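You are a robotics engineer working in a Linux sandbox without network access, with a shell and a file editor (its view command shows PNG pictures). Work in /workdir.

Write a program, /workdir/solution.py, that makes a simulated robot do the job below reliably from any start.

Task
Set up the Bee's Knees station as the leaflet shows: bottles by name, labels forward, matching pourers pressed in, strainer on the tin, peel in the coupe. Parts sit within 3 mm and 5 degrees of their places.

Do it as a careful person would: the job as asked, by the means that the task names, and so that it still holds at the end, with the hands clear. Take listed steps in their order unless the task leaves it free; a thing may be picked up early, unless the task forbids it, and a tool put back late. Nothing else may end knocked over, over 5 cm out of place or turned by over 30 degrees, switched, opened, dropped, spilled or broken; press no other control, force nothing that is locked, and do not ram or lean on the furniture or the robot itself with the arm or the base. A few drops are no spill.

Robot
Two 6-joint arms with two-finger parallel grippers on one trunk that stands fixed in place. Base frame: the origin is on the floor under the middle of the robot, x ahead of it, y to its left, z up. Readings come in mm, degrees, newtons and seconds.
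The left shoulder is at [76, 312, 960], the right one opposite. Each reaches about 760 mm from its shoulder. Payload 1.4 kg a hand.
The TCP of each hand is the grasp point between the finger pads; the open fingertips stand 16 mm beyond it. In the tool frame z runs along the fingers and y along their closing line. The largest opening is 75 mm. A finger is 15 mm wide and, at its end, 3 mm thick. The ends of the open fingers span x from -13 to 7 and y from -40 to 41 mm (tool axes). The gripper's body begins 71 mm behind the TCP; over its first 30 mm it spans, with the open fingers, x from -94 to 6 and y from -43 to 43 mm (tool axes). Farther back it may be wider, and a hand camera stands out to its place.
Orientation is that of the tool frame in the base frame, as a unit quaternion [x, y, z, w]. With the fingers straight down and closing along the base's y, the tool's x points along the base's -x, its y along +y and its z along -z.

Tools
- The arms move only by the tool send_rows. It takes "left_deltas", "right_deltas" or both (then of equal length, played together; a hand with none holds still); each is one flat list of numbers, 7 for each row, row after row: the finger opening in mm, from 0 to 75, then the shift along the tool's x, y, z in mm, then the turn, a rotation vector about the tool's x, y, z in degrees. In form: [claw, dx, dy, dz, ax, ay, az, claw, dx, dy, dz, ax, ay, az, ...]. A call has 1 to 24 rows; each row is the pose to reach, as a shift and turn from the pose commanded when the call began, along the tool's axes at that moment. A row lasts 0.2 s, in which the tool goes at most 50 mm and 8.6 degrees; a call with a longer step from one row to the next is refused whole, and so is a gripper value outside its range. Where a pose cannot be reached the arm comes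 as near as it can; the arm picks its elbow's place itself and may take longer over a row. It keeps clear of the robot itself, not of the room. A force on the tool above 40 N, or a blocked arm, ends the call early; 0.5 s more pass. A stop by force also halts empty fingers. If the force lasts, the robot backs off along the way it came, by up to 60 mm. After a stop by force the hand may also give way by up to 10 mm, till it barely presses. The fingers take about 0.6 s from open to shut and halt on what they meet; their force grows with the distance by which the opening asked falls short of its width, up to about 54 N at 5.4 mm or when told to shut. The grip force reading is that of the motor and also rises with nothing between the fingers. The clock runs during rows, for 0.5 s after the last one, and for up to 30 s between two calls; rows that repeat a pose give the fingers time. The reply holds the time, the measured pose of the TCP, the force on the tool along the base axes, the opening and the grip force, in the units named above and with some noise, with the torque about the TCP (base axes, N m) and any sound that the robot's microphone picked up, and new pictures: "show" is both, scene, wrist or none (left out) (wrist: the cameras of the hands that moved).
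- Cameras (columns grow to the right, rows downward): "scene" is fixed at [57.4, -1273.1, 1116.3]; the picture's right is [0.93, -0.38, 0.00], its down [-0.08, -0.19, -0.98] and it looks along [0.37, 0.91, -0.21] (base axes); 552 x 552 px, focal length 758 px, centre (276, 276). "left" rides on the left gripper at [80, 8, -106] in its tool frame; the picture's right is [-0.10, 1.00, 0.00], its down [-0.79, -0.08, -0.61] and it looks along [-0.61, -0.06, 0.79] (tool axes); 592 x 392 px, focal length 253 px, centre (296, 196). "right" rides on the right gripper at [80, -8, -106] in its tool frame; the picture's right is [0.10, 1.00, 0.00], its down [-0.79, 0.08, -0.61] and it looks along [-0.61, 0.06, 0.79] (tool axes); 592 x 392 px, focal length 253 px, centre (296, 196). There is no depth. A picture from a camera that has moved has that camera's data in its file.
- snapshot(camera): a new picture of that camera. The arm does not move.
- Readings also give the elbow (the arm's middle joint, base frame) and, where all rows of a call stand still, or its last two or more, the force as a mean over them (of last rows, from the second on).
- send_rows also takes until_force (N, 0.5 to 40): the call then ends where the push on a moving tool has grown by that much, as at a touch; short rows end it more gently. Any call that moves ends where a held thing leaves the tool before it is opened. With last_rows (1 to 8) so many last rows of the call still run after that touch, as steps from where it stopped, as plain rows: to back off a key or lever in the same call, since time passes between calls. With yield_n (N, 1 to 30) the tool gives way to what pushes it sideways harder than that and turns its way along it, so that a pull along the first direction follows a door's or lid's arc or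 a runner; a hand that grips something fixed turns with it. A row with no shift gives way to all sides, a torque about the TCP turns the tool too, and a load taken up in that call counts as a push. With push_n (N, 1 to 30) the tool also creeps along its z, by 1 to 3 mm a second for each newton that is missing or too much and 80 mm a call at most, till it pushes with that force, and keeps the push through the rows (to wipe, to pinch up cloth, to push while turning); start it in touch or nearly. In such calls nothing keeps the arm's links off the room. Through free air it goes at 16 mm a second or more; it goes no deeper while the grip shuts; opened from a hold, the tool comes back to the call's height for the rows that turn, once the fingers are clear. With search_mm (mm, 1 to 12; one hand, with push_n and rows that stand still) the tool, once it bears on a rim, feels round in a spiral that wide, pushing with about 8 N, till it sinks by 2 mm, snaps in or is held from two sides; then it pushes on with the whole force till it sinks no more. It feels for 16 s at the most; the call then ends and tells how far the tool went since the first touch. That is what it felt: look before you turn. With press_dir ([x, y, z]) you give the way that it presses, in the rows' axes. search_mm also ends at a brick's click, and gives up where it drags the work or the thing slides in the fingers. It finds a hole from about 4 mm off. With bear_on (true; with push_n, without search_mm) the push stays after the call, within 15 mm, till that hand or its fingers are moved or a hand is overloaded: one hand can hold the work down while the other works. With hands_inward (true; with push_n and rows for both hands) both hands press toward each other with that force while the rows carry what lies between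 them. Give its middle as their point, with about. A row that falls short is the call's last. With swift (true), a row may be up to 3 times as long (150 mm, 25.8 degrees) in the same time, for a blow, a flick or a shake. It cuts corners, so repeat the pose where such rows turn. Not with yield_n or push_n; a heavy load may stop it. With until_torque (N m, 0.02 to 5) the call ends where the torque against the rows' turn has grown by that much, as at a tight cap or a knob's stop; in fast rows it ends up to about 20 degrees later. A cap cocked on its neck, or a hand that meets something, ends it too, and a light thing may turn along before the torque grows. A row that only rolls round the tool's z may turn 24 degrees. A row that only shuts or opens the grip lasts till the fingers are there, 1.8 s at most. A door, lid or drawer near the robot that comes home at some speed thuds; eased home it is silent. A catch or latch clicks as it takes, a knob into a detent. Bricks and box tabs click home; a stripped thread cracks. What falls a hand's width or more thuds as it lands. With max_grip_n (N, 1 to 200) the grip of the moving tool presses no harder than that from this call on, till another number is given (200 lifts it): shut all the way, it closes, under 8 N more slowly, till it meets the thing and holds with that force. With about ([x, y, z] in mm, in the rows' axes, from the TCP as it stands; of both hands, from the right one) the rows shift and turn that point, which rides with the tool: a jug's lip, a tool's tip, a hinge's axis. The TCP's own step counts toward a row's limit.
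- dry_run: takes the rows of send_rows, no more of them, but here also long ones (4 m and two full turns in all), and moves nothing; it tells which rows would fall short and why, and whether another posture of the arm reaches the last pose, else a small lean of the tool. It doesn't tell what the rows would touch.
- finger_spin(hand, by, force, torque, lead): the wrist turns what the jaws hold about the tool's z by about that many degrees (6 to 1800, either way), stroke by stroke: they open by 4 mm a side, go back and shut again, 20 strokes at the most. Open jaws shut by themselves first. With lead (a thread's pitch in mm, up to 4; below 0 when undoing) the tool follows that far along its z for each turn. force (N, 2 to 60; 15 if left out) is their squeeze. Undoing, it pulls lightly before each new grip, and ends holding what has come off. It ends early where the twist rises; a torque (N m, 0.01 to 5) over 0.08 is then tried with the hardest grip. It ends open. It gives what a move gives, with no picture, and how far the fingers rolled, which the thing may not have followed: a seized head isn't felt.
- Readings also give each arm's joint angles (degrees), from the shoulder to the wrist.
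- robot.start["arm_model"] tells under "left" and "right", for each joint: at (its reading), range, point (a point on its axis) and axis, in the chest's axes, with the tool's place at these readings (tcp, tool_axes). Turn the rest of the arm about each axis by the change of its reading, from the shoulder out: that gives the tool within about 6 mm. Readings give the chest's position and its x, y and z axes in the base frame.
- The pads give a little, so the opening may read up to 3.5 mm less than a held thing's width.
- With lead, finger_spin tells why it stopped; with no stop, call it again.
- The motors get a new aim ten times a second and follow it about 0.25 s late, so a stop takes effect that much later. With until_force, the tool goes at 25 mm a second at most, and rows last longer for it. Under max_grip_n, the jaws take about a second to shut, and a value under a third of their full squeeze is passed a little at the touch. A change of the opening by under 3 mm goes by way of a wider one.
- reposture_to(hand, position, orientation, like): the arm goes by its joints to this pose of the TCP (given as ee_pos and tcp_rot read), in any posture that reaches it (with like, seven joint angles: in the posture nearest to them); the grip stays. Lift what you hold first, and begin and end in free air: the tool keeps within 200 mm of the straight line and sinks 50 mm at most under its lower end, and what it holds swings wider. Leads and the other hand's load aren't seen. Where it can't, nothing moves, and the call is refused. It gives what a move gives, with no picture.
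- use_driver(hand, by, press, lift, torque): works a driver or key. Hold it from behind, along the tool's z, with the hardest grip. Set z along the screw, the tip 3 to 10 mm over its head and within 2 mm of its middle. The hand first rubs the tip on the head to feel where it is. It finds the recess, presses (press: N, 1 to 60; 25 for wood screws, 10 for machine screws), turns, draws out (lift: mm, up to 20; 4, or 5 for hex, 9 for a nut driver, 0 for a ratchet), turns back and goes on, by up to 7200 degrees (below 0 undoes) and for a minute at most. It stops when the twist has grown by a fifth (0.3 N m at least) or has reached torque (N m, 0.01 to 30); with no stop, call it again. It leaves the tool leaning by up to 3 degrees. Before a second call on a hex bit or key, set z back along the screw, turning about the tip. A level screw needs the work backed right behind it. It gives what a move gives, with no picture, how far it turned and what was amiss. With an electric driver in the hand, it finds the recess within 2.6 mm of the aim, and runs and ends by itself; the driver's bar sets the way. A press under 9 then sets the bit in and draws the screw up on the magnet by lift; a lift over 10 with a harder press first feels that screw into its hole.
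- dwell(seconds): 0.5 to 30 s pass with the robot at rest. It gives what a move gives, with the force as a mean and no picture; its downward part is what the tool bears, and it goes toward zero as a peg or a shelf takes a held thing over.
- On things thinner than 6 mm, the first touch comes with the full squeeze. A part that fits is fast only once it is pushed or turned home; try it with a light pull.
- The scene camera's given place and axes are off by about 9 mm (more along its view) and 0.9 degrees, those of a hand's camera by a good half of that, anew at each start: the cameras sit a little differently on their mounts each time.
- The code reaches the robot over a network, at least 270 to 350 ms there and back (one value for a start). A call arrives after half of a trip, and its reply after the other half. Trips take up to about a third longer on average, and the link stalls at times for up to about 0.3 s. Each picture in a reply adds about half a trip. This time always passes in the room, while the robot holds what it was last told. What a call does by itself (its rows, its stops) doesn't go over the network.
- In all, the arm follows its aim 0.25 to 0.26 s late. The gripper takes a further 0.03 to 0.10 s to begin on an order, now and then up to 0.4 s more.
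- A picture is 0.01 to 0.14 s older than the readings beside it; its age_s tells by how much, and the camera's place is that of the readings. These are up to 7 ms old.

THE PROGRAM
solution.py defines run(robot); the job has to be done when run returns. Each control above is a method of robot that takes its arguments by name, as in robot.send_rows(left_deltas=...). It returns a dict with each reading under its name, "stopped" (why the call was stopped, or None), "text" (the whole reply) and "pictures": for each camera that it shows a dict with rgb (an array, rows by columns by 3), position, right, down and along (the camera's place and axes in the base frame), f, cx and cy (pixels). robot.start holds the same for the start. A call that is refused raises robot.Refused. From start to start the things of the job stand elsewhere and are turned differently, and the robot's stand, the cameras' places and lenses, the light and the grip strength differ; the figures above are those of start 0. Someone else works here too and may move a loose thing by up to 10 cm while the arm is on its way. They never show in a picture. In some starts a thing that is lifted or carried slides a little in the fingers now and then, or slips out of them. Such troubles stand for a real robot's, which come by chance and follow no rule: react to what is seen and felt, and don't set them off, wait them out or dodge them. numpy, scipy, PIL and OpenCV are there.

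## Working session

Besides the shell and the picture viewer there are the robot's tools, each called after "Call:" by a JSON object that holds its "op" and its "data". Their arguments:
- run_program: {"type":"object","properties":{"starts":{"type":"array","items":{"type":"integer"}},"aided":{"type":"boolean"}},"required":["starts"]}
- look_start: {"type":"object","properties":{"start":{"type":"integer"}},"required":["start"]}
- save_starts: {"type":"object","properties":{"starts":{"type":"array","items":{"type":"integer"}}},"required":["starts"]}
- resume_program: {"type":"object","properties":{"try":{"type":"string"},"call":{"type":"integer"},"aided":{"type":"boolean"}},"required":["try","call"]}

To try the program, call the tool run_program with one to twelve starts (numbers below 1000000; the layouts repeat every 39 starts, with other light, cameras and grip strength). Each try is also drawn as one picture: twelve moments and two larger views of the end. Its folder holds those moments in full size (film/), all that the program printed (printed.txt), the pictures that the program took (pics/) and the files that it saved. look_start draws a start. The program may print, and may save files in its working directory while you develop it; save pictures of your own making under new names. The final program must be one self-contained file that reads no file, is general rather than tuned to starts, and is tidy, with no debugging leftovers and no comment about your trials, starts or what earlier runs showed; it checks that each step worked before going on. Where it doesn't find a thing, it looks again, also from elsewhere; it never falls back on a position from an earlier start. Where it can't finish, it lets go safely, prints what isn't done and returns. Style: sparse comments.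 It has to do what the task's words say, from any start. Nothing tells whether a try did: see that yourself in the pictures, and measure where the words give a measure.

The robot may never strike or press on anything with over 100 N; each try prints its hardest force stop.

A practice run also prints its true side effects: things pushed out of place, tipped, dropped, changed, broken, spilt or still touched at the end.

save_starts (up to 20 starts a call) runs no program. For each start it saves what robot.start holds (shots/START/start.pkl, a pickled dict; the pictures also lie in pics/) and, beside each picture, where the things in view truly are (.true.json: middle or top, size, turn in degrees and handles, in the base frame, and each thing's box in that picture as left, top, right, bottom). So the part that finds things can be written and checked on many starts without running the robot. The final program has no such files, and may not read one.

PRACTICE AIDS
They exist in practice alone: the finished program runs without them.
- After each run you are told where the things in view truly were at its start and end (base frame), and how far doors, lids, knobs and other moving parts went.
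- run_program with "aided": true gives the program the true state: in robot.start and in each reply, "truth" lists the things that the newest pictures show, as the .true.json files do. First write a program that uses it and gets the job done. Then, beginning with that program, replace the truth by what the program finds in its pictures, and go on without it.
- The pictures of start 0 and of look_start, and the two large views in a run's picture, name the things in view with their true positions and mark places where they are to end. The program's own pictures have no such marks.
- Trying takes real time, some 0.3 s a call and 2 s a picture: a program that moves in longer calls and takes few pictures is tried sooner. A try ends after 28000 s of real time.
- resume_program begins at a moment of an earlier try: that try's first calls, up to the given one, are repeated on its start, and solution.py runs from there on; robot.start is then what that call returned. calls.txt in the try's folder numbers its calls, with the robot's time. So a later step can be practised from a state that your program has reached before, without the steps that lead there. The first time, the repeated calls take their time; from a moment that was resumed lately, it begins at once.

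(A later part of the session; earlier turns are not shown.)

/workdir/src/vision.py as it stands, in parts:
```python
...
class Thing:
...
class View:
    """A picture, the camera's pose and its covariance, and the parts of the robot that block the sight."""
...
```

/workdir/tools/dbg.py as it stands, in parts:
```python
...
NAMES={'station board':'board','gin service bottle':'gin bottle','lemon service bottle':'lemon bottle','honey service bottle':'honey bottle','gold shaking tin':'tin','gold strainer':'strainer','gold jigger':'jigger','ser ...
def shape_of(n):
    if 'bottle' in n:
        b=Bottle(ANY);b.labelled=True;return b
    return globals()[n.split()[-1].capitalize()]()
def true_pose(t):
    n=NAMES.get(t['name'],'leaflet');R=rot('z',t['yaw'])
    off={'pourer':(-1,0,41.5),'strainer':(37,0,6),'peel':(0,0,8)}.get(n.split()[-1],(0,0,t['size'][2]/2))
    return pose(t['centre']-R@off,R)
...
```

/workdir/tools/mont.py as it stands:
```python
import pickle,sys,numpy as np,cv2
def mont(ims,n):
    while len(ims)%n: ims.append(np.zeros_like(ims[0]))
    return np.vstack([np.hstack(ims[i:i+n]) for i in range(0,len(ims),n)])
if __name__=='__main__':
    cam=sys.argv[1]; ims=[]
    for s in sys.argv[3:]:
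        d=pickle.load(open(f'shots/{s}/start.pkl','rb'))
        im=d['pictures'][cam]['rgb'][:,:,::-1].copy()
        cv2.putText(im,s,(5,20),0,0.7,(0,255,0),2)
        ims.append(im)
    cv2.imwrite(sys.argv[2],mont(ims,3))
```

```bash
cd /workdir && cat src/vision.py src/body.py
```

```text
from shapes import *
# ---------------------------------------------------------------- fitting shapes to pictures


def lever(d):
    """Carries a nudge over to a point that lies d away."""
    L = np.eye(6)
    L[:3, 3:] = np.cross(np.eye(3), d).T * RAD
    return L


def sample(image, uv):
    uv = np.clip(uv, -9999, 9999).astype(np.float32)
    return cv2.remap(image, uv[..., 0], uv[..., 1], cv2.INTER_LINEAR, borderMode=cv2.BORDER_REPLICATE)


class Thing:
    def __init__(self, name, shape, T=None):
        self.name, self.shape, self.pose = name, shape, T

    def middle(self):
        return apply(self.pose, self.shape.middle)

    def gap(self, points, within):
        """Distance of points from the thing; exact only where it is less than within."""
        p = apply(inv(self.pose), points)
        gap = box_gap(p, self.shape.middle, self.shape.half)
        near = gap < within
        if near.any():
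            gap[near] = np.maximum(gap[near], self.shape.gap(p[near]))
        return gap

    def hides(self, points, eye):
        back = inv(self.pose)
        p = apply(back, points)
        ray = apply(back, eye) - p
        length = norm(ray)
        ray = ray / length[:, None] + 1e-9
        ends = (np.array(self.shape.bounds)[:, None] - p) / ray
        first, last = np.maximum(ends.min(0).max(1), 3.0), np.minimum(ends.max(0).min(1), length)
        hit = last > first
        if hit.any():
            t = np.linspace(first[hit], last[hit], 24)
            gap = self.shape.gap(p[hit] + t[..., None] * ray[hit])
            hit[hit] = (gap < np.minimum(t[1] - t[0], 2.0) / 2).any(0)
        return hit


def in_sight(points, eye, spheres, things):
    ray, centres = points - eye, spheres[:, :3] - eye
    length, ray = norm(ray)[:, None], unit(ray)

    def passes(centres, radii):
        along = ray @ centres.T
        t = np.clip(along, 0, length)
        return (centres ** 2).sum(1) - 2 * t * along + t * t > radii ** 2

    seen = passes(centres, spheres[:, 3] + 2.5).all(1)
    for thing in things:
        near = seen & ~passes(thing.middle()[None] - eye, norm(thing.shape.half))[:, 0]
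        if near.any():
            seen[near] = ~thing.hides(points[near], eye)
    return seen


class View:
    """A picture, the camera's pose and its covariance, and the parts of the robot that block the sight."""

    def __init__(self, picture, T, cov, own, spheres):
        self.rgb, self.pose, self.cov, self.spheres = picture["rgb"], T, cov, spheres
        self.f, self.centre = picture["f"], np.array([picture["cx"], picture["cy"]]) - 0.5
        self.open = np.zeros(self.rgb.shape[:2], np.uint8)
        self.open[3:-3, 3:-3] = 1
        for corners in own:
            cv2.fillConvexPoly(self.open, cv2.convexHull(np.int32(self.pixels(corners) + 0.5)), 0)
        self.open = cv2.erode(self.open, np.ones((5, 5), np.uint8))
        self.image = cv2.GaussianBlur(self.rgb.astype(np.float32), (0, 0), 0.6)

    def pixels(self, local):
        return local[..., :2] / np.maximum(local[..., 2:], 1e-3) * self.f + self.centre

    def project(self, points):
        return self.pixels(apply(inv(self.pose), points))

    def shows(self, points, things=()):
        seen = sample(self.open, self.project(points)[None])[0] > 0
        if seen.any():
            seen[seen] = in_sight(points[seen], self.pose[:3, 3], self.spheres, things)
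        return seen

    def colours(self, points):
        uv = self.project(points)
        return sample(self.image, uv) if uv.ndim == 3 else sample(self.image, uv[None])[0]


class Trace:
    """How much a picture looks like an edge, at half-pixel steps across each edge point of a shape."""

    def __init__(self, view, shape, T, cov, things, reach=None):
        self.view = view
        rows = shape.edges(apply(inv(T), view.pose[:3, 3]))
        rows = rows[view.shows(apply(T, rows[:, :3]), things)]
        P, m, contrast = apply(T, rows[:, :3]), rows[:, 3:6] @ T[:3, :3].T, rows[:, 6:9]
        self.rows, self.weight = rows, rows[:, 9]
        if not len(rows):
            return
        local, n = apply(inv(view.pose), P), (m @ view.pose[:3, :3])[:, :2]
        self.J = np.c_[m, np.cross(P - T[:3, 3], m) * RAD] * (view.f / local[:, 2] / norm(n))[:, None]
        L = lever(T[:3, 3] - view.pose[:3, 3])
        self.cov = L @ view.cov @ L.T
        sigma = np.sqrt(((self.J @ (cov + self.cov)) * self.J).sum(1))
        self.reach = reach or int(min(2.5 * np.percentile(sigma, 90) + 5, 60))
        self.steps = np.arange(-self.reach, self.reach + 0.1, 0.5)
        self.uv, self.n = view.pixels(local), unit(n)
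        wide = np.arange(-self.reach - 0.5, self.reach + 0.6, 0.5)
        at, side = self.uv[:, None] + wide[:, None] * self.n[:, None], self.n[:, None, ::-1] * (1.4, -1.4)
        before, middle, after = (sample(view.image, at + k * side) for k in (-1, 0, 1))
        colour = (before + middle + after) / 3
        change, skew = colour[:, 2:] - colour[:, :-2], norm(after - before)[:, 1:-1] / 4.8
        signed = np.maximum((change * unit(contrast)[:, None]).sum(2), 0)
        self.strength = np.where(contrast.any(1)[:, None], signed, norm(change)) / 1.73
        floor = 2.0 + 0.02 * colour[:, 1:-1].mean(2)
        self.edge = self.strength ** 2 / (self.strength ** 2 + floor ** 2 + 6 * skew ** 2)

    def agreement(self, nudges, blur):
        """Evidence for each nudge of the shape, over what the clutter round it gives."""
        near = ndimage.gaussian_filter1d(ndimage.maximum_filter1d(self.edge, 2 * int(blur) + 1), 1.5 * blur)
        near = near - 0.7 * ndimage.uniform_filter1d(near, 2 * int(5 * blur + 6) + 1)
        near[:, [0, -1]] = 0
        index = np.clip(2 * (nudges @ self.J.T + self.reach) + 0.5, 0, len(self.steps) - 1).astype(int)
        return near[np.arange(len(near)), index] @ self.weight

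    def match(self, x, sigma):
        """The edges nearest to the nudged shape, and how far each is trusted."""
        a, b, c = self.strength[:, :-2], self.strength[:, 1:-1], self.strength[:, 2:]
        at = self.steps[1:-1] + np.clip(0.25 * (a - c) / np.minimum(a - 2 * b + c, -1e-6), -0.25, 0.25)
        trust = ((b >= a) & (b > c)) * self.edge[:, 1:-1] / (1 + ((at - (self.J @ x)[:, None]) / sigma) ** 2 / 3) ** 2
        best = np.arange(len(at)), (trust * np.sqrt(b)).argmax(1)
        return at[best], trust[best] * self.weight


class Fit:
    """The pose of a shape that suits some views best, near a guess with a covariance."""

    def __init__(self, shape, guess, cov, views, things=(), rounds=3):
        self.pose, self.cov, self.seen, self.quality, self.evidence = guess, cov, 0.0, 0.0, 0.0
        root = np.linalg.cholesky(cov)
        for scale in (1.0, 0.3, 0.0)[:rounds]:
            traces = [Trace(view, shape, self.pose, cov * scale ** 2, things) for view in views]
            self.traces = [t for t in traces if len(t.weight) > 5]
            if not self.traces:
                self.seen = self.quality = self.evidence = 0.0
                return
            mean = offset(self.pose, guess)
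            x = self.search(mean, root, scale) if scale else np.zeros(6)
            self.pose = nudge(self.pose, self.polish(x, mean, np.linalg.inv(cov)))

    def search(self, mean, root, scale):
        J = np.vstack([t.J for t in self.traces]) @ root
        power, axes = np.linalg.eigh(J.T @ J / len(J))
        pixels, basis = np.sqrt(np.maximum(power, 1e-9)), root @ axes
        gain = min(1.0, 150 / sum(t.weight.sum() for t in self.traces))
        slack = [np.sqrt(((t.J @ t.cov) * t.J).sum(1).mean()) for t in self.traces]
        centre, best = np.linalg.solve(basis, mean), np.zeros((1, 6))
        blur, width = 0.6, np.full(6, scale)
        while np.prod(np.maximum(1.5 * scale * pixels / blur, 1)) > 1200:
            blur *= 1.2
        while True:
            z = best[RNG.integers(len(best), size=1200)] + RNG.normal(size=(1200, 6)) * width
            z = np.vstack([best, z])
            score = sum(t.agreement(z @ basis.T, max(blur, 0.7 * s)) for t, s in zip(self.traces, slack))
            best = z[np.argsort(0.5 * ((z - centre) ** 2).sum(1) - gain * score)[:20]]
            if blur < 0.55:
                return basis @ best[0]
            width, blur = np.minimum(width * 0.8, blur / pixels), max(blur * 0.65, 0.5)

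    def polish(self, x, mean, prior):
        own = np.zeros((len(self.traces), 6))
        for sigma in (1.3, 1.0, 0.8, 0.6, 0.5, 0.5):
            parts, found = [], 0.0
            for t, e in zip(self.traces, own):
                at, trust = t.match(x + e, sigma)
                found += trust.sum()
                trust = trust / sigma ** 2 / max(1.0, trust.sum() / 60)
                H = t.J.T @ (trust[:, None] * t.J)
                fade = np.linalg.inv(np.eye(6) + H @ t.cov)
                parts.append((fade @ H, fade @ t.J.T @ (trust * at)))
            self.cov = np.linalg.inv(prior + sum(H for H, _ in parts))
            x = self.cov @ (prior @ mean + sum(b for _, b in parts))
            own = [t.cov @ (b - H @ x) for t, (H, b) in zip(self.traces, parts)]
        self.cov = (self.cov + self.cov.T) / 2
        self.seen = sum(t.weight.sum() for t in self.traces)
        self.quality = found / self.seen
        self.evidence = sum(t.agreement(x + e, 0.6) for t, e in zip(self.traces, own))
        return x
from vision import *
# ---------------------------------------------------------------- the robot's own body

FINGER = np.array([(x, r + 0.04 * max(-z, 0), z, r) for z, r, xs in (
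    (14.5, 1.5, (5.5, 0, -5.5)), (9, 2, (5, -2, -10)), (1, 2.5, (5, -6, -16)), (-9, 3.5, (4, -10, -24)),
    (-21, 5.5, (3, -15, -33)), (-35, 8.5, (1, -21, -43)), (-53, 13, (-3, -27, -51, -75))) for x in xs])
PALM = np.array([(x, y, -85, 23) for x in (-15, -44, -73) for y in (-25, 25)]
                + [(x, y, -68, 13) for x in (-6, -82) for y in (-58, -30, 0, 30, 58)]
                + [(-44, 0, z, 32) for z in (-115, -145, -175)]
                + [(x, 0, -115, 14) for x in (5, 30, 55)] + [(96, y, -122, 25) for y in (-10, 10)], float)
LIMBS = ((4, np.array([(x, 0, 0, 38) for x in (-25, 25)], float)),
         (3, np.array([(0, 0, 0, 42), (35, 0, -35, 36), (50, 0, -74, 42)], float)),
         (2, np.array([(x, 0, min(x, 60), 45) for x in (0, 50, 100, 150, 200)], float)),
         (1, np.array([(0, 0, z, 50) for z in (80, 140, 200)], float)))
FINGER_HULL = np.array([(7, 0, 17), (7, 2, 17), (-7, 0, 16), (-7, 2.5, 16), (9, 22, -47), (9, 24, -66), (9, 3, -62),
                        (-20, 0, 1), (-90, 2, -53), (-90, 25, -53)], float)
PALM_HULL = np.stack(grid((-94, 7), (-76, 76), (-58, -101)), 1)
TIPS, HAND = 2 * 12, 2 * len(FINGER) + len(PALM)


def hand_spheres(width):
    """Centres and radii in the tool frame, the finger ends first."""
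    finger = FINGER + (0, width / 2, 0, 0)
    return np.vstack([np.stack([finger, finger * (1, -1, 1, 1)], 1).reshape(-1, 4), PALM])


def arm_spheres(hand, q, tool, width):
    frames = links(hand, q)
    parts = [(tool, hand_spheres(width))] + [(frames[k], s) for k, s in LIMBS]
    return np.concatenate([apply(T, s[:, :3]) for T, s in parts], -2), np.concatenate([s[:, 3] for _, s in parts])


def camera_pose(picture):
    U, _, V = np.linalg.svd(np.c_[picture["right"], picture["down"], picture["along"]])
    return pose(picture["position"], U @ V)


class Calibration:
    """A Kalman filter over the errors of both arms and the board's place, fed with sightings of the board.

    An arm's errors are the camera's mount, the joints' zeros, their flex and play, and the pose of its base."""
    MEAN = np.r_[[0] * 6, 0, 0.3, 0, 1.2, 0, 0, 0, 0.04, 0.07, 0.35, 1.3, 0, 0.35, 0.11, 8, 0, -1.5, 0, -1.0, 0]
    SIGMA = np.r_[3.5, 3.5, 4.5, [0.45] * 3, 0.6, 0.6, 0.8, 1.2, 1.6, 2, 0.001, 0.03, 0.06, 0.15, 0.4, 0.001,
                  0.4, 0.04, 8, 4, 4, 0.3, 0.4, 0.2]
    SCATTER = np.array([0.05, 0.03, 0.03, 0.06, 0.06, 0.06])
    BOARD = np.array([50.0, 50.0, 10.0])

    def __init__(self):
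        n = len(self.MEAN)
        self.part = {"left": slice(0, n), "right": slice(n, 2 * n)}
        self.x = np.r_[self.MEAN, self.MEAN, 0, 0, 0]
        self.forget()

    def forget(self):
        self.P = spread(*self.SIGMA, *self.SIGMA, *self.BOARD)

    def move_board(self, T):
        self.x[-3:] = *T[:2, 3], yaw_of(T)
        self.P[-3:, -3:] += spread(*self.BOARD)

    def anchor(self):
        """Ties the frame to the board as it stands, so that places already found stay valid."""
        self.P = self.P - self.P[:, -3:] @ np.linalg.solve(self.P[-3:, -3:] + spread(0, 0, 0), self.P[-3:])

    def board(self, x=None):
        x = self.x if x is None else x
        return pose(x[..., -3:] * (1, 1, 0) + UP * TABLE, rot("z", x[..., -1]))

    def tool(self, hand, q, play=0.0, load=0.0, x=None):
        x = (self.x if x is None else x)[..., self.part[hand]]
        torque = gravity_torque(hand, q, load)
        q = q + x[..., 6:12] + x[..., 12:18] * torque
        q[..., 3] += x[..., 18] * np.tanh(torque[..., 3] / 0.05)
        q[..., 0] -= x[..., 19] * play
        base = pose(shoulder(hand))
        return nudge(base, x[..., 20:]) @ inv(base) @ links(hand, q)[-1]

    def mount(self, hand, x=None):
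        x = (self.x if x is None else x)[..., self.part[hand]]
        return pose(x[..., :3], rotvec(x[..., 3:6]))

    def camera(self, shot):
        """The camera's pose, how the seen board depends on the errors, and the covariances of both."""
        hand, q, play, load, mount = shot[:5]
        n = len(self.x)
        x = self.x + 0.01 * np.eye(n + 1, n, -1)
        C = self.tool(hand, q, play, load, x) @ mount @ self.mount(hand, x)
        H = offset(self.board(), C[0] @ inv(C[1:]) @ self.board(x[1:])).T * 100
        loose = self.SCATTER * (1 + 5 * load)
        loose[3] += (0.1 + abs(self.x[self.part[hand]][18])) * np.exp(-(gravity_torque(hand, q, load)[3] / 0.15) ** 2)
        joints = H[:, self.part[hand]][:, 6:12] * loose
        return C[0], H, H @ self.P @ H.T + joints @ joints.T + spread(0.15, 0.15, 0.15, 0.03, 0.03, 0.03)

    def learn(self, H, S, seen, cov):
        gain = self.P @ H.T @ np.linalg.inv(S)
        self.x = self.x + gain @ offset(self.board(), seen)
        self.P = self.P - gain @ (S - cov) @ gain.T
        self.P = (self.P + self.P.T) / 2
```

```bash
cd /workdir && cat src/arm.py src/scene.py src/watch.py
```

```text
from body import *
# ---------------------------------------------------------------- driving an arm

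Shot = namedtuple("Shot", "hand q play load mount width spheres picture")


def to_chart(q):
    """Joint angles with the wrist's replaced by heading, bank and tilt: lines in these keep a load upright."""
    wrist = np.stack([q[..., 1:4].sum(-1) - 180, q[..., 4], q[..., 5]], -1)
    return np.concatenate([q[..., :3], Rot.from_euler("YXZ", wrist, True).as_euler("ZXY", True)], -1)


def from_chart(u):
    q = np.concatenate([u[..., :3], Rot.from_euler("ZXY", u[..., 3:], True).as_euler("YXZ", True)], -1)
    q[..., 3] += 180 - q[..., 1] - q[..., 2]
    return q


class Arm:
    """Poses given to and taken from an arm are true ones; joint angles are as the motors read them."""
    STIFFNESS = np.array([80.0, 80.0, 80.0, 40.0, 10.0, 10.0]) * RAD

    def __init__(self, robot, hand, calibration):
        self.robot, self.hand, self.calibration = robot, hand, calibration
        self.command = self.reading(robot.start)
        self.given_mount = inv(self.command) @ camera_pose(robot.start["pictures"][hand])
        self.q = ik(hand, self.command)[0]
        self.width, self.claw = robot.start[hand + "_grip_width"], 75.0
        self.lag, self.play, self.adrift = np.zeros(6), 0.0, False
        self.held, self.hold, self.load = None, None, 0.0
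        self.target = self.tool()

    def reading(self, reply):
        return pose(reply[self.hand + "_ee_pos"], Rot.from_quat(reply[self.hand + "_tcp_rot"]).as_matrix())

    def read(self, reply):
        q = ik(self.hand, self.reading(reply))[0]
        self.play = np.clip(self.play + (q[0] - self.q[0]) / 0.11, -1, 1)
        self.q, self.width = q, reply[self.hand + "_grip_width"]

    def tool(self, q=None):
        return self.calibration.tool(self.hand, self.q if q is None else q, self.play, self.load)

    def mount(self):
        return self.given_mount @ self.calibration.mount(self.hand)

    def solve(self, T, passes=3):
        q, room = ik(self.hand, T)
        for _ in range(passes):
            q, room = ik(self.hand, links(self.hand, q)[-1] @ inv(self.tool(q)) @ T)
        return q, room

    def spheres(self):
        return np.column_stack(arm_spheres(self.hand, self.q, self.tool(), self.width))

    def give(self, q, point, force):
        """How far the joints must be told to go beyond q for a point of the tool to push with a force."""
        p = (links(self.hand, q + 0.01 * np.eye(7, 6, -1))[-1] @ np.append(point, 1.0))[:, :3]
        return (p[1:] - p[0]) @ force * 0.1 / RAD / self.STIFFNESS

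    def send(self, path, **options):
        centre = apply(self.hold, self.held.shape.middle) if self.held else np.zeros(3)
        path = [q + self.give(q, centre, 9.81 * self.load * UP) for q in path] if self.load else path
        poses = links(self.hand, np.array(path))[-1]
        steps = inv(self.command) @ poses
        rows = np.c_[np.full(len(steps), self.claw), steps[:, :3, 3], logrot(steps[:, :3, :3])]
        try:
            reply = self.robot.send_rows(**{self.hand + "_deltas": rows.ravel().tolist()}, **options)
        except self.robot.Refused as refusal:
            raise Trouble(f"a move was refused: {refusal}") from None
        self.read(reply)
        self.command = poses[-1]
        if self.held:
            self.held.pose = self.tool() @ self.hold
        fault = reply["stopped"] or next((key for key in reply if "out of reach" in key), None)
        if fault:
            self.command, self.target, self.lag, self.adrift = self.reading(reply), self.tool(), np.zeros(6), True
            raise Trouble(f"the {self.hand} arm stopped: {fault}")

    def travel(self, nodes):
        """Goes through free air, from node to node of a route."""
        if self.adrift:
            try:
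                self.read(self.robot.reposture_to(hand=self.hand, position=self.command[:3, 3].tolist(),
                                                  orientation=Rot.from_matrix(self.command[:3, :3]).as_quat().tolist()))
                self.adrift = False
            except self.robot.Refused:
                pass
        shift, turn = (24.0, 6.0) if self.held else (38.0, 7.5)
        for a, b in zip(nodes, nodes[1:]):
            poses = links(self.hand, from_chart(np.linspace(a, b, 31)))[-1]
            steps = offset(poses[:-1], poses[1:])
            done = np.r_[0, np.maximum(norm(steps[:, :3]) / shift, norm(steps[:, 3:]) / turn).cumsum()]
            ends = np.linspace(0, done[-1], int(done[-1] / 20) + 2)
            for begin, end in zip(ends, ends[1:]):
                rows = np.arange(int(end - begin) + 4) + 1
                speed = np.minimum(np.minimum(rows, rows[::-1]) / 4, 1)
                share = np.interp(begin + (end - begin) * speed.cumsum() / speed.sum(), done, np.linspace(0, 1, 31))
                self.send(from_chart(a + np.outer(share, b - a)))
        self.lag, self.target = np.zeros(6), self.tool(from_chart(nodes[-1]))

    def step(self, T, learn=(1, 1, 1, 1, 1, 1), point=(0, 0, 0), push=0.0):
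        """Goes straight to T and learns how the soft joints lag; returns how far a point of the tool is from its aim."""
        way = offset(self.target, T)
        rows = int(max(norm(way[:3]) / 10, norm(way[3:]) / 3)) + 1
        q, room = self.solve(nudge(self.target, np.outer(np.arange(1, rows + 1) / rows, way)))
        if room[-1] < -1:
            raise Trouble(f"the {self.hand} arm cannot reach")
        self.send(q + self.lag + self.give(q[-1], point, -push * UP))
        self.target, tool = T, self.tool()
        miss = offset(tool @ pose(point), T @ pose(point))
        wanted = self.solve(nudge(tool @ pose(point), miss * learn) @ inv(pose(point)))[0]
        self.lag = np.clip(self.lag + 0.7 * (wanted - self.q), -2.0, 2.0)
        note("   step", T[:3, 3], "miss", miss, "lag", self.lag, "push", push, FORCE.get(self.hand))
        return miss

    def glide(self, T, within=0.7, point=(0, 0, 0)):
        for _ in range(7):
            miss = self.step(T, point=point)
            if norm(miss * (1, 1, 0.5, 0.7, 0.7, 0.4)) < within:
                return
        if norm(miss[:3]) > within + 3:
            raise Trouble(f"the {self.hand} hand is held up")

    def set_claw(self, opening, **options):
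        self.claw = opening
        rows = [float(opening), 0, 0, 0, 0, 0, 0] * 3
        self.read(self.robot.send_rows(**{self.hand + "_deltas": rows}, **options))

    def snapshot(self, other):
        reply = self.robot.dwell(seconds=0.5)
        self.read(reply)
        picture = self.robot.snapshot(camera=self.hand)["pictures"][self.hand]
        mount = inv(self.reading(reply)) @ camera_pose(picture)
        return Shot(self.hand, self.q, self.play, self.load, mount, self.width, other.spheres(), picture)
from arm import *
# ---------------------------------------------------------------- planning

FAR = 40.0
TURNS = pose(R=rot("z", np.arange(0, 360, 10)))


def backed(T, distance):
    """A grasp drawn back, half upward and half along the fingers."""
    return pose(distance * unit(UP - T[..., :3, 2])) @ T


class Scene:
    """The things on the table as far as they are known, and where the arms can go among them."""
    TRUNK = ((-40, 0, 500), (165, 400, 510))
    SPAN, WALL = 640.0, 110.0

    def __init__(self, arms, things):
        self.arms, self.things = arms, {thing.name: thing for thing in things}
        self.floor, self.front, self.outline = TABLE + Bottle.HEIGHT, 520.0, np.zeros((0, 2))

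    def other(self, arm):
        return next(a for a in self.arms if a is not arm)

    def known(self, *but):
        return [t for t in self.things.values() if t.pose is not None and t not in but]

    def gaps(self, points, radii, things):
        gap = points[..., 2] - self.floor
        leaflet, flat = self.things["leaflet"].pose, points.reshape(-1, 3)
        if leaflet is None:
            gap = np.minimum(gap, self.front - points[..., 0])
        else:
            p = apply(inv(leaflet), points)
            gap = np.minimum(gap, np.minimum(self.WALL - p[..., 1], np.maximum(self.SPAN - np.abs(p[..., 0]), p[..., 2] - 180)))
        low, high = flat.min(0), flat.max(0)
        for thing in things:
            if box_gap(thing.middle(), (low + high) / 2, (high - low) / 2) < norm(thing.shape.half) + FAR + np.max(radii):
                gap = np.minimum(gap, thing.gap(points, FAR + radii))
        return np.minimum(gap - radii, FAR)

    def clearance(self, arm, q, tool, width, things, carrying=False):
        """The centres and radii of the arm's spheres and of its load's, and the room around each."""
        points, radii = arm_spheres(arm.hand, q, tool, width)
        outer = np.arange(len(radii)) < HAND + 5
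        if carrying:
            skin = apply(tool @ arm.hold, arm.held.shape.skin())
            n = skin.shape[-2]
            points, radii, outer = np.concatenate([points, skin], -2), np.r_[radii, [2.0] * n], np.r_[outer, [True] * n]
        trunk = np.where(outer, box_gap(points, *self.TRUNK) - radii + 10, FAR)
        return points, radii, np.minimum(self.gaps(points, radii, things), trunk)

    def room_to_move(self, arm, q, width):
        points, radii, gap = self.clearance(arm, q, arm.tool(q), width, self.known(arm.held), arm.held is not None)
        other = self.other(arm).spheres()[2 * len(FINGER):]
        apart = distance.cdist(points.reshape(-1, 3), other[:, :3]) - other[:, 3]
        return points, np.minimum(gap, apart.min(1).reshape(gap.shape) - radii - 15)

    def route(self, arm, goal):
        """Nodes of a free way to the joint angles goal; edges are tried as the shortest way needs them."""
        ends, width = np.array([arm.q, goal]), arm.width if arm.held else arm.claw
        end_points, end_gaps = self.room_to_move(arm, ends, width)
        low, high = np.minimum(LOW + 1, ends.min(0) - 0.1), np.maximum(HIGH - 1, ends.max(0) + 0.1)
        a, b = to_chart(ends)

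        def free(u, margin):
            q = from_chart(u)
            points, gap = self.room_to_move(arm, q, width)
            needed = (end_gaps[:, None] - 2 + margin / 120 * norm(points - end_points[:, None])).min(0)
            return (gap >= np.minimum(needed, margin)).all(1) & ((q > low) & (q < high)).all(1)

        for margin, n in ((24, 0), (24, 150), (16, 300), (9, 400)):
            wrist = 0 if arm.held else 15
            extra = a + np.outer(RNG.uniform(-0.5, 1.5, n).clip(0, 1), b - a)
            extra += RNG.normal((0, -18, -8, 0, 0, 0), (18, 16, 20, 20, wrist, wrist), (n, 6)) * RNG.uniform(0.2, 1.3, (n, 1))
            nodes = np.vstack([a, b, extra[free(extra, margin)][:70] if n else extra])
            tips = links(arm.hand, from_chart(nodes))[-1][:, :3, 3]
            length = distance.cdist(tips, tips) + 2 * distance.cdist(nodes[:, 3:], nodes[:, 3:])
            cost, tried = length + 60, set()
            while len(tried) < 250:
                before = csgraph.dijkstra(cost, indices=1, return_predecessors=True)[1]
                if before[0] < 0:
                    break
                way = [0]
                while way[-1] != 1:
                    way.append(before[way[-1]])
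                for i, j in zip(way, way[1:]):
                    if (i, j) not in tried:
                        tried.add((i, j))
                        if not free(np.linspace(nodes[i], nodes[j], int(length[i, j] / 14) + 3), margin).all():
                            cost[i, j] = cost[j, i] = np.inf
                            break
                else:
                    note("  route", arm.hand, margin, len(way), len(tried))
                    return nodes[way]
        raise Trouble(f"the {arm.hand} arm has no free way")

    def vantage(self, arm, points, reach, dislike, ignore=()):
        """Joint angles, best first, from which the hand's camera sees the points from about that far."""
        n, centre = 4000, points.mean(0)
        heading = bearing(centre - shoulder(arm.hand)) + RNG.uniform(-110, 110, n)
        R = aim(heading, RNG.uniform(-30, 70, n), RNG.normal(0, 22, n))
        far = RNG.uniform(0, 0.9, n)
        ray = unit(np.c_[RNG.uniform(-0.65, 0.65, n), RNG.uniform(-0.55, -0.15, n), np.ones(n)])
        T = pose(centre, R) @ pose(-apply(arm.mount(), ray * reach * np.exp(far)[:, None]))
        q, room = arm.solve(T, 1)
        cameras = T @ arm.mount()
        cost = far + dislike(unit(cameras[:, :3, 3] - centre), q) + np.abs(q - arm.q).max(1) / 600
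        order = [i for i in np.argsort(cost) if room[i] > 3][:500]
        if order:
            order = np.array(order)[self.room_to_move(arm, q[order], 0.0)[1].min(1) > 25][:30]
        if not len(order):
            raise Trouble(f"the {arm.hand} camera has no place to look from")
        things, spheres = self.known(*ignore), self.other(arm).spheres()
        for i in order:
            x, y, z = apply(inv(cameras[i]), points).T
            framed = (np.abs(x) < 1.1 * z) & (y > -0.74 * z) & (y < np.minimum(np.abs(x) - 0.15 * z, 0.4 * z))
            cost[i] += 2.5 * (1 - (framed & in_sight(points, cameras[i, :3, 3], spheres, things)).mean())
        return q[order[np.argsort(cost[order])]]

    def ease(self, arm, thing, T, opening):
        """The cost of taking or leaving a thing with the tool at poses T; infinite where that cannot be done."""
        cost, things = np.zeros(len(T)), self.known(thing)
        cost[(T[:, 2, 2] > 0.1) | (ik(arm.hand, T)[1] < -6)] = np.inf
        shape = thing.shape
        for poses in (T, backed(T, shape.approach), raised(T, shape.lift), backed(T, shape.approach / 3)):
            alive = np.flatnonzero(cost < np.inf)
            if len(alive):
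                q, room = arm.solve(poses[alive], 1)
                gap = self.clearance(arm, q, poses[alive], opening, things)[2]
                gap = np.minimum(np.minimum(gap[:, :TIPS].min(1) + 8.5, gap[:, TIPS:2 * len(FINGER)].min(1) + 4),
                                 gap[:, 2 * len(FINGER):].min(1))
                cost[alive] += np.where((room > 3) & (gap > 8), 1.5 * np.exp(-gap.clip(0) / 8) + 0.7 * np.exp(-room.clip(0) / 6), np.inf)
        return cost

    def grasp_costs(self, thing, places):
        """The cost of each arm's each grasp for the thing at each of some places."""
        columns = []
        for grasps, opening, _, _ in thing.shape.grasps():
            T = (places[:, None] @ grasps).reshape(-1, 4, 4)
            key = np.round(T.reshape(-1, 16) @ np.sin(np.arange(1.0, 17) ** 2), 6)
            _, first, again = np.unique(key, return_index=True, return_inverse=True)
            columns.append([self.ease(arm, thing, T[first], opening)[again].reshape(len(places), -1) for arm in self.arms])
        return np.concatenate(columns, 2).swapaxes(0, 1).reshape(len(places), -1)

    def free_spots(self, thing):
        """Places on the table, among the things that stand on it, where a thing can be set down."""
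        feet = np.vstack([apply(t.pose, t.shape.skin())[:, :2] for t in self.known()] + [self.outline])
        self.outline = cv2.convexHull(feet.astype(np.float32))[:, 0]
        low, high = self.outline.min(0), self.outline.max(0)
        spots = np.column_stack(grid(np.arange(low[0], high[0], 20), np.arange(low[1], high[1], 20), TABLE + 5))
        inside = np.array([cv2.pointPolygonTest(self.outline, (float(x), float(y)), True) for x, y, _ in spots])
        room = np.min([t.gap(spots, 0) for t in self.known(thing)], 0) - thing.shape.half[1]
        room = np.minimum(np.minimum(room, inside + 10), 60) - norm(spots[:, :2] - (400, 0)) / 40
        kept = []
        for i in np.argsort(-room)[:(room > 10).sum()]:
            if all(norm(spots[i] - other) > 70 for other in kept):
                kept.append(spots[i])
        return [pose(spot - 5 * UP) for spot in kept[:30]]

    def stops(self, thing):
        """Groups of poses, with a cost, at which a thing can wait for another grasp."""
        spots = [(T, 0.0) for T in self.free_spots(thing)]
        holder, others = self.things["holder"], self.known(thing)
        if isinstance(thing.shape, Pourer):
            spots = [(T, 6.0) for T, _ in spots]
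            if holder.pose is not None:
                spots += [(holder.pose @ pose([0, y, Holder.SEAT]), 0.0) for y in Holder.HOLES]
                others.remove(holder)
        for spot, cost in spots:
            places = spot @ TURNS
            skin = apply(places, thing.shape.skin())
            places = places[np.min([t.gap(skin, FAR).min(1) for t in others], 0) > 12]
            if len(places):
                yield places, cost

    def next_move(self, thing, goals, shunned):
        """The arm, the grasp and the place of the first of at most three moves that bring a thing to a goal."""
        own = np.tile(np.concatenate([cost for _, _, _, cost in thing.shape.grasps()]), 2)
        start = self.grasp_costs(thing, thing.pose[None])[0] + own + shunned
        places, table = goals, self.grasp_costs(thing, goals)
        stops = list(self.stops(thing)) if (start + table).min() > 5 else []
        if stops:
            between, end = np.vstack([p for p, _ in stops]), table
            there = np.vstack([self.grasp_costs(thing, p) + cost / 2 for p, cost in stops])
            a, b, via = thing.pose[:3, 3], goals[0, :3, 3], between[:, :3, 3]
            toll = 4 + (norm(via - a) + norm(via - b) - norm(a - b) + 0.3 * norm(via - b)) / 400
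            for _ in range(2):
                table = np.vstack([end, there + ((there + own + table.min(0)).min(1) + toll)[:, None]])
            places = np.vstack([goals, between])
        place, choice = np.unravel_index((start + table).argmin(), table.shape)
        note(" plan", thing.name, "cost", (start + table)[place, choice], start[choice], table[place, choice])
        if (start + table)[place, choice] == np.inf:
            raise Trouble(f"no grasp takes the {thing.name} to its place")
        grasps = [(G, opening, width) for family, opening, width, _ in thing.shape.grasps() for G in family]
        return self.arms[choice // len(grasps)], grasps[choice % len(grasps)], places[place], place < len(goals), choice
from scene import *
# ---------------------------------------------------------------- looking


class Watch(Scene):
    """Finds the things with the hand cameras and keeps track of them."""

    def __init__(self, robot, things):
        self.calibration = Calibration()
        super().__init__([Arm(robot, hand, self.calibration) for hand in SIDE], things)
        self.board = self.things["board"]

    def go(self, arm, choices):
        for q in choices[:3]:
            try:
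                nodes = self.route(arm, q)
            except Trouble:
                continue
            return arm.travel(nodes)
        raise Trouble(f"the {arm.hand} arm has no free way")

    def park(self, arm):
        q = np.array([50 * SIDE[arm.hand], -12, 88, 75, 0, 0])
        if np.abs(arm.q - q).max() > 3:
            self.go(arm, [q])

    def develop(self, arm, shot):
        """Makes a view of a picture, and gives with it the terms of the calibration."""
        T, H, S = self.calibration.camera(shot)
        finger = FINGER_HULL + (0, shot.width / 2, 0)
        own = [apply(inv(arm.mount()), hull) for hull in (finger, finger * (1, -1, 1), PALM_HULL)]
        return View(shot.picture, T, np.zeros((6, 6)), own, shot.spheres), H, S

    def register(self, arm, shot):
        """Places a picture by the board, where that is in it, and learns the arm's errors from it."""
        view, H, S = self.develop(arm, shot)
        fit = Fit(self.board.shape, self.board.pose, S, [view], self.known(self.board))
        miss = offset(self.board.pose, fit.pose)
        view.on_board = fit.seen > 40 and fit.quality > 0.35 and miss @ np.linalg.solve(S, miss) < 36
        note("  look", arm.hand, "board", fit.seen, fit.quality, np.sqrt(miss @ np.linalg.solve(S, miss)), miss)
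        if view.on_board:
            self.calibration.learn(H, S, fit.pose, fit.cov)
            shift = self.calibration.board() @ inv(self.board.pose)
            for thing in self.known():
                if thing is self.board or self.board.gap(thing.pose[None, :3, 3] * (1, 1, 0) + (0, 0, TABLE + 5), -99) < 0:
                    thing.pose = shift @ thing.pose
            view.pose, S = self.board.pose @ inv(fit.pose) @ view.pose, fit.cov
        L = lever(view.pose[:3, 3] - self.board.pose[:3, 3])
        view.cov = L @ S @ L.T
        return view

    def look(self, arm):
        return self.register(arm, arm.snapshot(self.other(arm)))

    def look_at(self, arm, points, reach, dislike, ignore=()):
        arm.claw = 0.0
        self.go(arm, self.vantage(arm, points, reach, dislike, ignore))
        return arm.snapshot(self.other(arm))

    def find_board(self, arm):
        guesses = np.column_stack(grid(np.arange(250, 640, 55), np.arange(-275, 280, 55), TABLE))
        guesses = guesses[np.argsort(norm(guesses - (430, 0, TABLE)))]
        for x, y, tilt in ((360, 110, 5), (380, 20, 25), (300, 180, -10)):
            arm.claw = 0.0
            self.go(arm, [arm.solve(pose([x, y * SIDE[arm.hand], 1020], aim(-10 * SIDE[arm.hand], tilt)))[0]])
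            shot = arm.snapshot(self.other(arm))
            view = self.develop(arm, shot)[0]
            for guess in pose(guesses, rot("z", -90)):
                fit = Fit(self.board.shape, guess, spread(20, 20, 12, 2.5, 2.5, 7), [view], self.known(self.board))
                if fit.seen > 90 and fit.quality > 0.45:
                    self.calibration.move_board(fit.pose)
                    self.board.pose = self.calibration.board()
                    self.calibration.learn(*self.calibration.camera(shot)[1:], fit.pose, fit.cov + spread(2, 2, 2, 0.3, 0.3, 0.3))
                    self.board.pose = self.calibration.board()
                    self.front = self.board.pose[0, 3] + 200
                    return
        raise Trouble("the board is not to be seen")

    def find_fingers(self, arm, pictures):
        """Learns the camera's mount from the outline of the shut fingers."""
        part = self.calibration.part[arm.hand]
        T, H = inv(arm.mount()), np.zeros((6, len(self.calibration.x)))
        H[:, part.start:part.start + 6] = -lever(T[:3, 3])
        S = H @ self.calibration.P @ H.T + spread(0.2, 0.2, 0.2, 0.2, 0.2, 0.2)
        fit = Fit(ShutFingers(), T, S, [View(p, np.eye(4), np.zeros((6, 6)), [], np.zeros((0, 4))) for p in pictures])
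        note("  fingers", fit.quality, offset(T, fit.pose))
        if fit.quality > 0.3:
            self.calibration.learn(H, S, nudge(self.calibration.board(), offset(T, fit.pose)), fit.cov)

    def calibrate(self):
        """Looks at the board with each wrist turned in many ways."""
        corners, shots = np.column_stack(grid((-110, 0, 110), (-70, 0, 70), Board.TOP)), {}
        for arm in self.arms:
            self.park(self.other(arm))
            if self.board.pose is None:
                self.find_board(arm)
            shots[arm], postures = [], [arm.q]

            def dislike(toward, q):
                return 2 * np.maximum(0.7 - toward[:, 2], 0) - distance.cdist(q, postures).min(1) / 70

            while len(shots[arm]) < 7:
                if len(postures) > 14:
                    raise Trouble(f"the {arm.hand} arm could not be calibrated")
                shot = self.look_at(arm, apply(self.board.pose, corners), 260, dislike, [self.board])
                postures.append(arm.q)
                if self.register(arm, shot).on_board:
                    shots[arm].append(shot)
        # A second pass starts from errors that are nearly right, where the filter's linear terms hold.
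        self.calibration.forget()
        for arm in self.arms:
            self.find_fingers(arm, [shot.picture for shot in shots[arm]])
            for shot in shots[arm]:
                self.register(arm, shot)
        self.calibration.anchor()
        return [self.register(arm, shot) for arm in self.arms for shot in shots[arm]]

    def scan(self, arm):
        """Views of the table on an arm's side of the board."""
        self.park(self.other(arm))
        views = []
        for ahead, aside in ((-60, 250), (-50, 410), (70, 400), (190, 370), (170, 270), (50, 270)):
            patch = np.column_stack(grid((-70, 0, 70), (-70, 0, 70), (0, 120))) + self.board.pose[:3, 3]
            patch += (ahead, aside * SIDE[arm.hand], 0)
            used = unit(np.array([view.pose[:3, 3] for view in views] + [(0, 0, 0)]) - patch.mean(0))

            def dislike(toward, q):
                return -2.5 * np.minimum(toward[:, 2], 0.88) - distance.cdist(toward, used).min(1).clip(0, 0.4)

            views.append(self.register(arm, self.look_at(arm, patch, 260, dislike)))
        return views
```

```bash
cd /workdir && cat src/dev.py src/devnote.py src/x_scan.py tools/build.py tools/dbg.py tools/simplan.py tools/pm.py; cat /tmp/t3.py; ls runs/010_start5
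```

```text
# development helpers: logging of views, truth and notes
import pickle,time,os,sys,traceback
import devnote
class Spy:
    def __init__(s,robot):
        s.r=robot;s.start=robot.start;s.Refused=robot.Refused;s.n=0;s.truth={};s.calls=[];s.see(robot.start)
    def see(s,r):
        for t in r.get('truth') or []: s.truth[t['name']]=dict(t,n=s.n)
        for h in ('left','right'): devnote.FORCE[h]=r.get(h+'_wrist_force')
        for p in (r.get('pictures') or {}).values(): p['n']=s.n;p['truth']=dict(s.truth)
    def __getattr__(s,k):
        def f(**kw):
            r=getattr(s.r,k)(**kw);s.n+=1;s.see(r)
            s.calls.append((s.n,k,kw,{a:b for a,b in r.items() if a not in('pictures','text')}))
            odd={a:b for a,b in r.items() if a not in s.start and 'mean force' not in a and 'joints allow' not in a and a not in('text','truth','stopped','taken')}
            if odd or r.get('stopped'): note('  REPLY',s.n,r.get('stopped'),odd)
            return r
        return f
VIEWS=[]
def _patch():
    old=Watch.register
    def register(self,arm,shot):
        picture=shot.picture;note('  pic',picture['n'])
        v=old(self,arm,shot);cv2.imwrite('view%d.png'%picture['n'],v.rgb[:,:,::-1]);v.n=picture['n'];v.hand=arm.hand
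        VIEWS[:]=[d for d in VIEWS if d['n']!=v.n]
        VIEWS.append(dict(n=v.n,hand=arm.hand,pose=v.pose,cov=v.cov,spheres=v.spheres,open=np.packbits(v.open),shot=tuple(shot[:6]),truth=picture['truth'],on_board=v.on_board,
            est={t.name:t.pose for t in self.known()},held=[a.held and a.held.name for a in self.arms],tools=[a.tool() for a in self.arms],widths=[a.width for a in self.arms]))
        return v
    Watch.register=register
_patch()
def run(robot):
    devnote.OUT[0]=open('notes.txt','w');spy=Spy(robot);t0=time.time()
    try: main(spy)
    except Exception:
        note(traceback.format_exc());print(traceback.format_exc()[-400:])
    pickle.dump((VIEWS,spy.calls),open('log.pkl','wb'))
    print('real',round(time.time()-t0),'cpu',round(time.process_time()),'calls',spy.n,'pics',len(VIEWS))
import numpy as _np
_np.set_printoptions(suppress=True,linewidth=200,precision=1)
FORCE={}
OUT=[None]
def note(*a):
    if OUT[0]: print(*[round(float(x),2) if isinstance(x,(float,_np.floating)) else x for x in a],file=OUT[0],flush=True)
def main(robot):
    w=Watch(robot,[Thing('board',Board()),Thing('leaflet',Leaflet())])
    w.calibrate()
    t=robot.truth['station leaflet'];w.things['leaflet'].pose=pose(t['centre'][:2]+[TABLE],rot('z',t['yaw']))
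    for arm in w.arms[::-1]:
        w.scan(arm)
        note(w.calibration.x[w.calibration.part[arm.hand]],w.calibration.x[-3:],robot.truth['station board']['centre'],robot.truth['station board']['yaw'])
# build.py final | build.py dev [extra.py ...]
import sys,re,os
mods=[m for m in 'geo shapes vision body arm scene watch find station'.split() if os.path.exists(f'/workdir/src/{m}.py')]
final=sys.argv[1]=='final';out=[]
for m in mods:
    s=open(f'/workdir/src/{m}.py').read()
    s=re.sub(r'^from (%s) import \*\n'%'|'.join(mods),'',s,flags=re.M)
    if final: s=re.sub(r'^(from devnote import \*| *note\(.*)\n','',s,flags=re.M)
    out.append(s.strip('\n'))
s='\n\n\n'.join(out)+'\n'
if not final:
    s='import os,sys;os.environ["OPENBLAS_NUM_THREADS"]="1";sys.path.insert(0,"/workdir/src")\n'+s.replace('def run(robot)','def main(robot)')+open('/workdir/src/dev.py').read()
    for f in sys.argv[2:]: s+='\n'+open(f).read()
open('/workdir/solution.py','w').write(s);compile(s,'solution.py','exec');print(len(s.split('\n')),'lines')
import sys,pickle,time
sys.path.insert(0,'/workdir/src');sys.path.insert(0,'/workdir/tools')
from body import *
from mont import mont
np.set_printoptions(suppress=True,linewidth=200,precision=2)
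def meas(r,h): return pose(r[h+'_ee_pos'],Rot.from_quat(r[h+'_tcp_rot']).as_matrix())
def draw(view,items,k=1,box=None,size=None,gam=.75,flip=True,things=(),mask=False,text=None):
    "items: (shape,T)"
    if box=='auto':
        s,T=items[0];uv=view.project(apply(T,np.stack(grid(*zip(*s.bounds)),1)));c=(uv.min(0)+uv.max(0))/2;h=min((uv.max(0)-uv.min(0)).max()/2+3,260)
        box=(c[0]-h,c[1]-h);k=size/2/h;W=H=size
    else: box=(0,0);W,H=int(592*k),int(392*k)
    M=np.array([[k,0,-k*box[0]],[0,k,-k*box[1]]],float)
    if flip: M=-M+[[0,0,W-1],[0,0,H-1]]
    src=(255*(view.rgb[:,:,::-1]/255.)**gam).astype(np.uint8)
    if mask: src[...,2][view.open==0]|=64
    im=cv2.warpAffine(src,M,(W,H),flags=cv2.INTER_CUBIC)
    for s,T in items:
        t=Trace(view,s,T,np.zeros((6,6)),[o for o in things if o.shape is not s],4)
        if not len(t.weight): continue
        at,tr=t.match(np.zeros(6),.5)
        for u,w in zip(t.uv,tr/t.weight):
            p=np.int32(np.round(M@np.r_[u,1]))
            cv2.rectangle(im,tuple(p),tuple(p+(k>1.6)),(0,255,0) if w>.3 else (0,0,255),-1)
    if text: cv2.putText(im,text,(3,12),0,.4,(255,0,255),1)
    return im
def own_hulls(mount,w):
    f=FINGER_HULL+(0,w/2,0)
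    return [apply(inv(mount),h) for h in (f,f*(1,-1,1),PALM_HULL)]
NOS=np.zeros((0,4))
NAMES={'station board':'board','gin service bottle':'gin bottle','lemon service bottle':'lemon bottle','honey service bottle':'honey bottle','gold shaking tin':'tin','gold strainer':'strainer','gold jigger':'jigger','service coupe':'coupe','lemon peel curl':'peel','green pourer':'green pourer','yellow pourer':'yellow pourer','orange pourer':'orange pourer','pourer holder':'holder','peel dish':'dish','station leaflet':'leaflet'}
def shape_of(n):
    if 'bottle' in n:
        b=Bottle(ANY);b.labelled=True;return b
    return globals()[n.split()[-1].capitalize()]()
def true_pose(t):
    n=NAMES.get(t['name'],'leaflet');R=rot('z',t['yaw'])
    off={'pourer':(-1,0,41.5),'strainer':(37,0,6),'peel':(0,0,8)}.get(n.split()[-1],(0,0,t['size'][2]/2))
    return pose(t['centre']-R@off,R)
def load_views(run):
    V,tr=pickle.load(open(f'v/views_{run}.pkl','rb'))
    for v in V: v.image=cv2.GaussianBlur(v.rgb.astype(np.float32),(0,0),.6)
    th={}
    for t in tr:
        n=NAMES.get(t['name']) or ('leaflet' if 'leaflet' in t['name'] and abs(t['centre'][1])<300 else None)
        if n: th[n]=Thing(n,shape_of(n),true_pose(t))
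    return V,th
# offline: plan every transfer of each layout from the truth
import sys,json;sys.path.insert(0,'/workdir/tools')
from dbg import *
from scene import *
class R: pass
def layout(s):
    th={}
    for c in ['scene','left','right']:
        for t in json.load(open(f'/workdir/shots/{s}/pics/000_{c}.true.json'))['things']:
            n=NAMES.get(t['name']) or ('leaflet' if t['name']=='station leaflet' else None)
            if n: th[n]=Thing(n,shape_of(n),true_pose(t))
    if 'leaflet' not in th: th['leaflet']=Thing('leaflet',Leaflet(),th['board'].pose@pose([0,225,0]))
    if 'holder' not in th: th['holder']=Thing('holder',Holder(),raised(th['green pourer'].pose,-6) if 'green pourer' in th else None)
    if 'peel' in th: th['dish']=Thing('dish',Dish(),pose([*th['peel'].pose[:2,3],TABLE]))
    return th
def goals(th):
    B=th['board'].pose;g={}
    for n,x in zip(('gin','lemon','honey'),Board.COLUMNS): g[n+' bottle']=(B@pose([x,56,10]))[None]
    for n,x in zip(('green','yellow','orange'),Board.COLUMNS): g[n+' pourer']=(B@pose([x,56,162]))[None]
    g['tin']=B@pose([-95,-50,10])@TURNS;g['strainer']=(B@pose([-95,-50,120],rot('z',180)))[None]
    g['jigger']=B@pose([0,-50,10])@TURNS;g['coupe']=B@pose([95,-50,10])@TURNS;g['peel']=B@pose([95,-50,82])@TURNS[::18]
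    return g
if __name__=='__main__':
  for s in map(int,sys.argv[1:]):
    r=R();r.start=pickle.load(open(f'/workdir/shots/{s}/start.pkl','rb'));cal=Calibration();th=layout(s)
    sc=Scene([Arm(r,h,cal) for h in SIDE],th.values());sc.floor=TABLE;sc.free_spots(th['board']);o=[];t0=time.time()
    for n,g in goals(th).items():
        if n not in th: continue
        w=n[:2]+n.split()[-1][0]*(' ' in n)+':'
        for k in range(5):
            try: arm,(G,op,wd),P,fin,ch=sc.next_move(th[n],g,0)
            except Trouble as e: w+='FAIL';break
            w+=arm.hand[0].upper()+'%d'%round(180-lean_of(G));th[n].pose=P
            if fin: break
        o.append(w)
    print(s,round(time.time()-t0),' '.join(o),flush=True)
# usage: pm.py out ncols scale rot file...
import sys,cv2,numpy as np
sys.path.insert(0,'/workdir/tools')
from mont import mont
out,n,sc,rt=sys.argv[1],int(sys.argv[2]),float(sys.argv[3]),int(sys.argv[4])
ims=[]
for f in sys.argv[5:]:
    im=cv2.imread(f)
    if rt: im=im[::-1,::-1].copy()
    im=cv2.resize(im,None,fx=sc,fy=sc,interpolation=cv2.INTER_CUBIC if sc>1 else cv2.INTER_AREA)
    cv2.putText(im,f.split('/')[-1][:-4],(5,15),0,0.5,(0,255,0),1)
    ims.append(im)
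H=max(i.shape[0] for i in ims);W=max(i.shape[1] for i in ims)
ims=[cv2.copyMakeBorder(i,0,H-i.shape[0],0,W-i.shape[1],0) for i in ims]
cv2.imwrite(out,mont(ims,n))
import sys;sys.path.insert(0,'/workdir/tools')
from dbg import *
ims=[]
for a in sys.argv[2:]:
    run,n=a.split(':');V,th=load_views('006_start'+run);t=th[[k for k in th if n in k][0]];oth=[o for o in th.values() if o is not t]
    f=Fit(t.shape,t.pose,spread(2,2,.2,.1,.1,0 if t.shape.round else 2),V,oth)
    print(a,offset(t.pose,f.pose),f.quality,f.seen)
    tr=sorted(f.traces,key=lambda r:norm(r.view.pose[:3,3]-t.middle())/r.weight.sum()**.5)[:int(sys.argv[1])]
    ims+=[draw(r.view,[(t.shape,f.pose)],box='auto',size=440,things=oth) for r in tr]
cv2.imwrite('v/a.png',mont(ims,4))
calls.txt
film
film.png
log.pkl
notes.txt
pics
printed.txt
solution.py
view10.png
view15.png
view18.png
view22.png
view26.png
view29.png
view34.png
view40.png
view43.png
view46.png
view49.png
view52.png
view55.png
view59.png
view62.png
view65.png
view7.png
view70.png
view73.png
view76.png
view80.png
view83.png
view86.png
view89.png
view92.png
view95.png
```

View /workdir/start0/pics/000_scene.png

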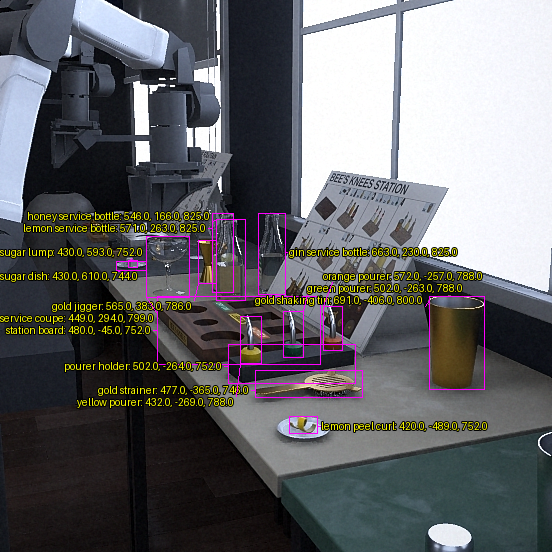

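```bash
cd /workdir && cat >> tools/dbg.py <<'EOF'

def load_run(run):
    "views and true things of a dev run"
    D,calls=pickle.load(open(f'/workdir/runs/{run}/log.pkl','rb'));V=[]
    for d in sorted(D,key=lambda d:d['n']):
        v=View.__new__(View);v.__dict__.update(d);v.rgb=cv2.imread(f'/workdir/runs/{run}/view{d["n"]}.png')[:,:,::-1].copy()
        v.open=np.unpackbits(d['open']).reshape(392,592);v.image=cv2.GaussianBlur(v.rgb.astype(np.float32),(0,0),.6)
        if 'f' not in d:
            import glob,json
            j=json.load(open(sorted(f for f in glob.glob(f'/workdir/runs/{run}/pics/*_{v.hand}.json'))[0]));j=j.get('camera',j)
            v.f,v.centre=j['f'],np.array([j['cx'],j['cy']])-.5
        V.append(v)
    return V,calls
def true_things(truth):
    return {NAMES[k]:Thing(NAMES[k],shape_of(NAMES[k]),true_pose(t)) for k,t in truth.items() if k in NAMES}
EOF
ls runs/010_start5/pics | head; cat runs/010_start5/pics/$(ls runs/010_start5/pics | grep json | head -1); python tools/pm.py v/a.png 3 1 1 $(ls runs/010_start5/view*.png | sort -V | tail -12)
```

```text
000_left.json
000_left.png
000_right.json
000_right.png
000_scene.json
000_scene.png
005_left.json
005_left.png
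009_left.json
009_left.png
{"position": [230.0, 132.8, 1086.9], "right": [0.0949, 0.9955, 0.0048], "down": [0.7868, -0.0779, 0.6124], "along": [0.61, -0.0544, -0.7905], "f": 252.7, "cx": 296.0, "cy": 196.0, "age_s": 0.113}
```

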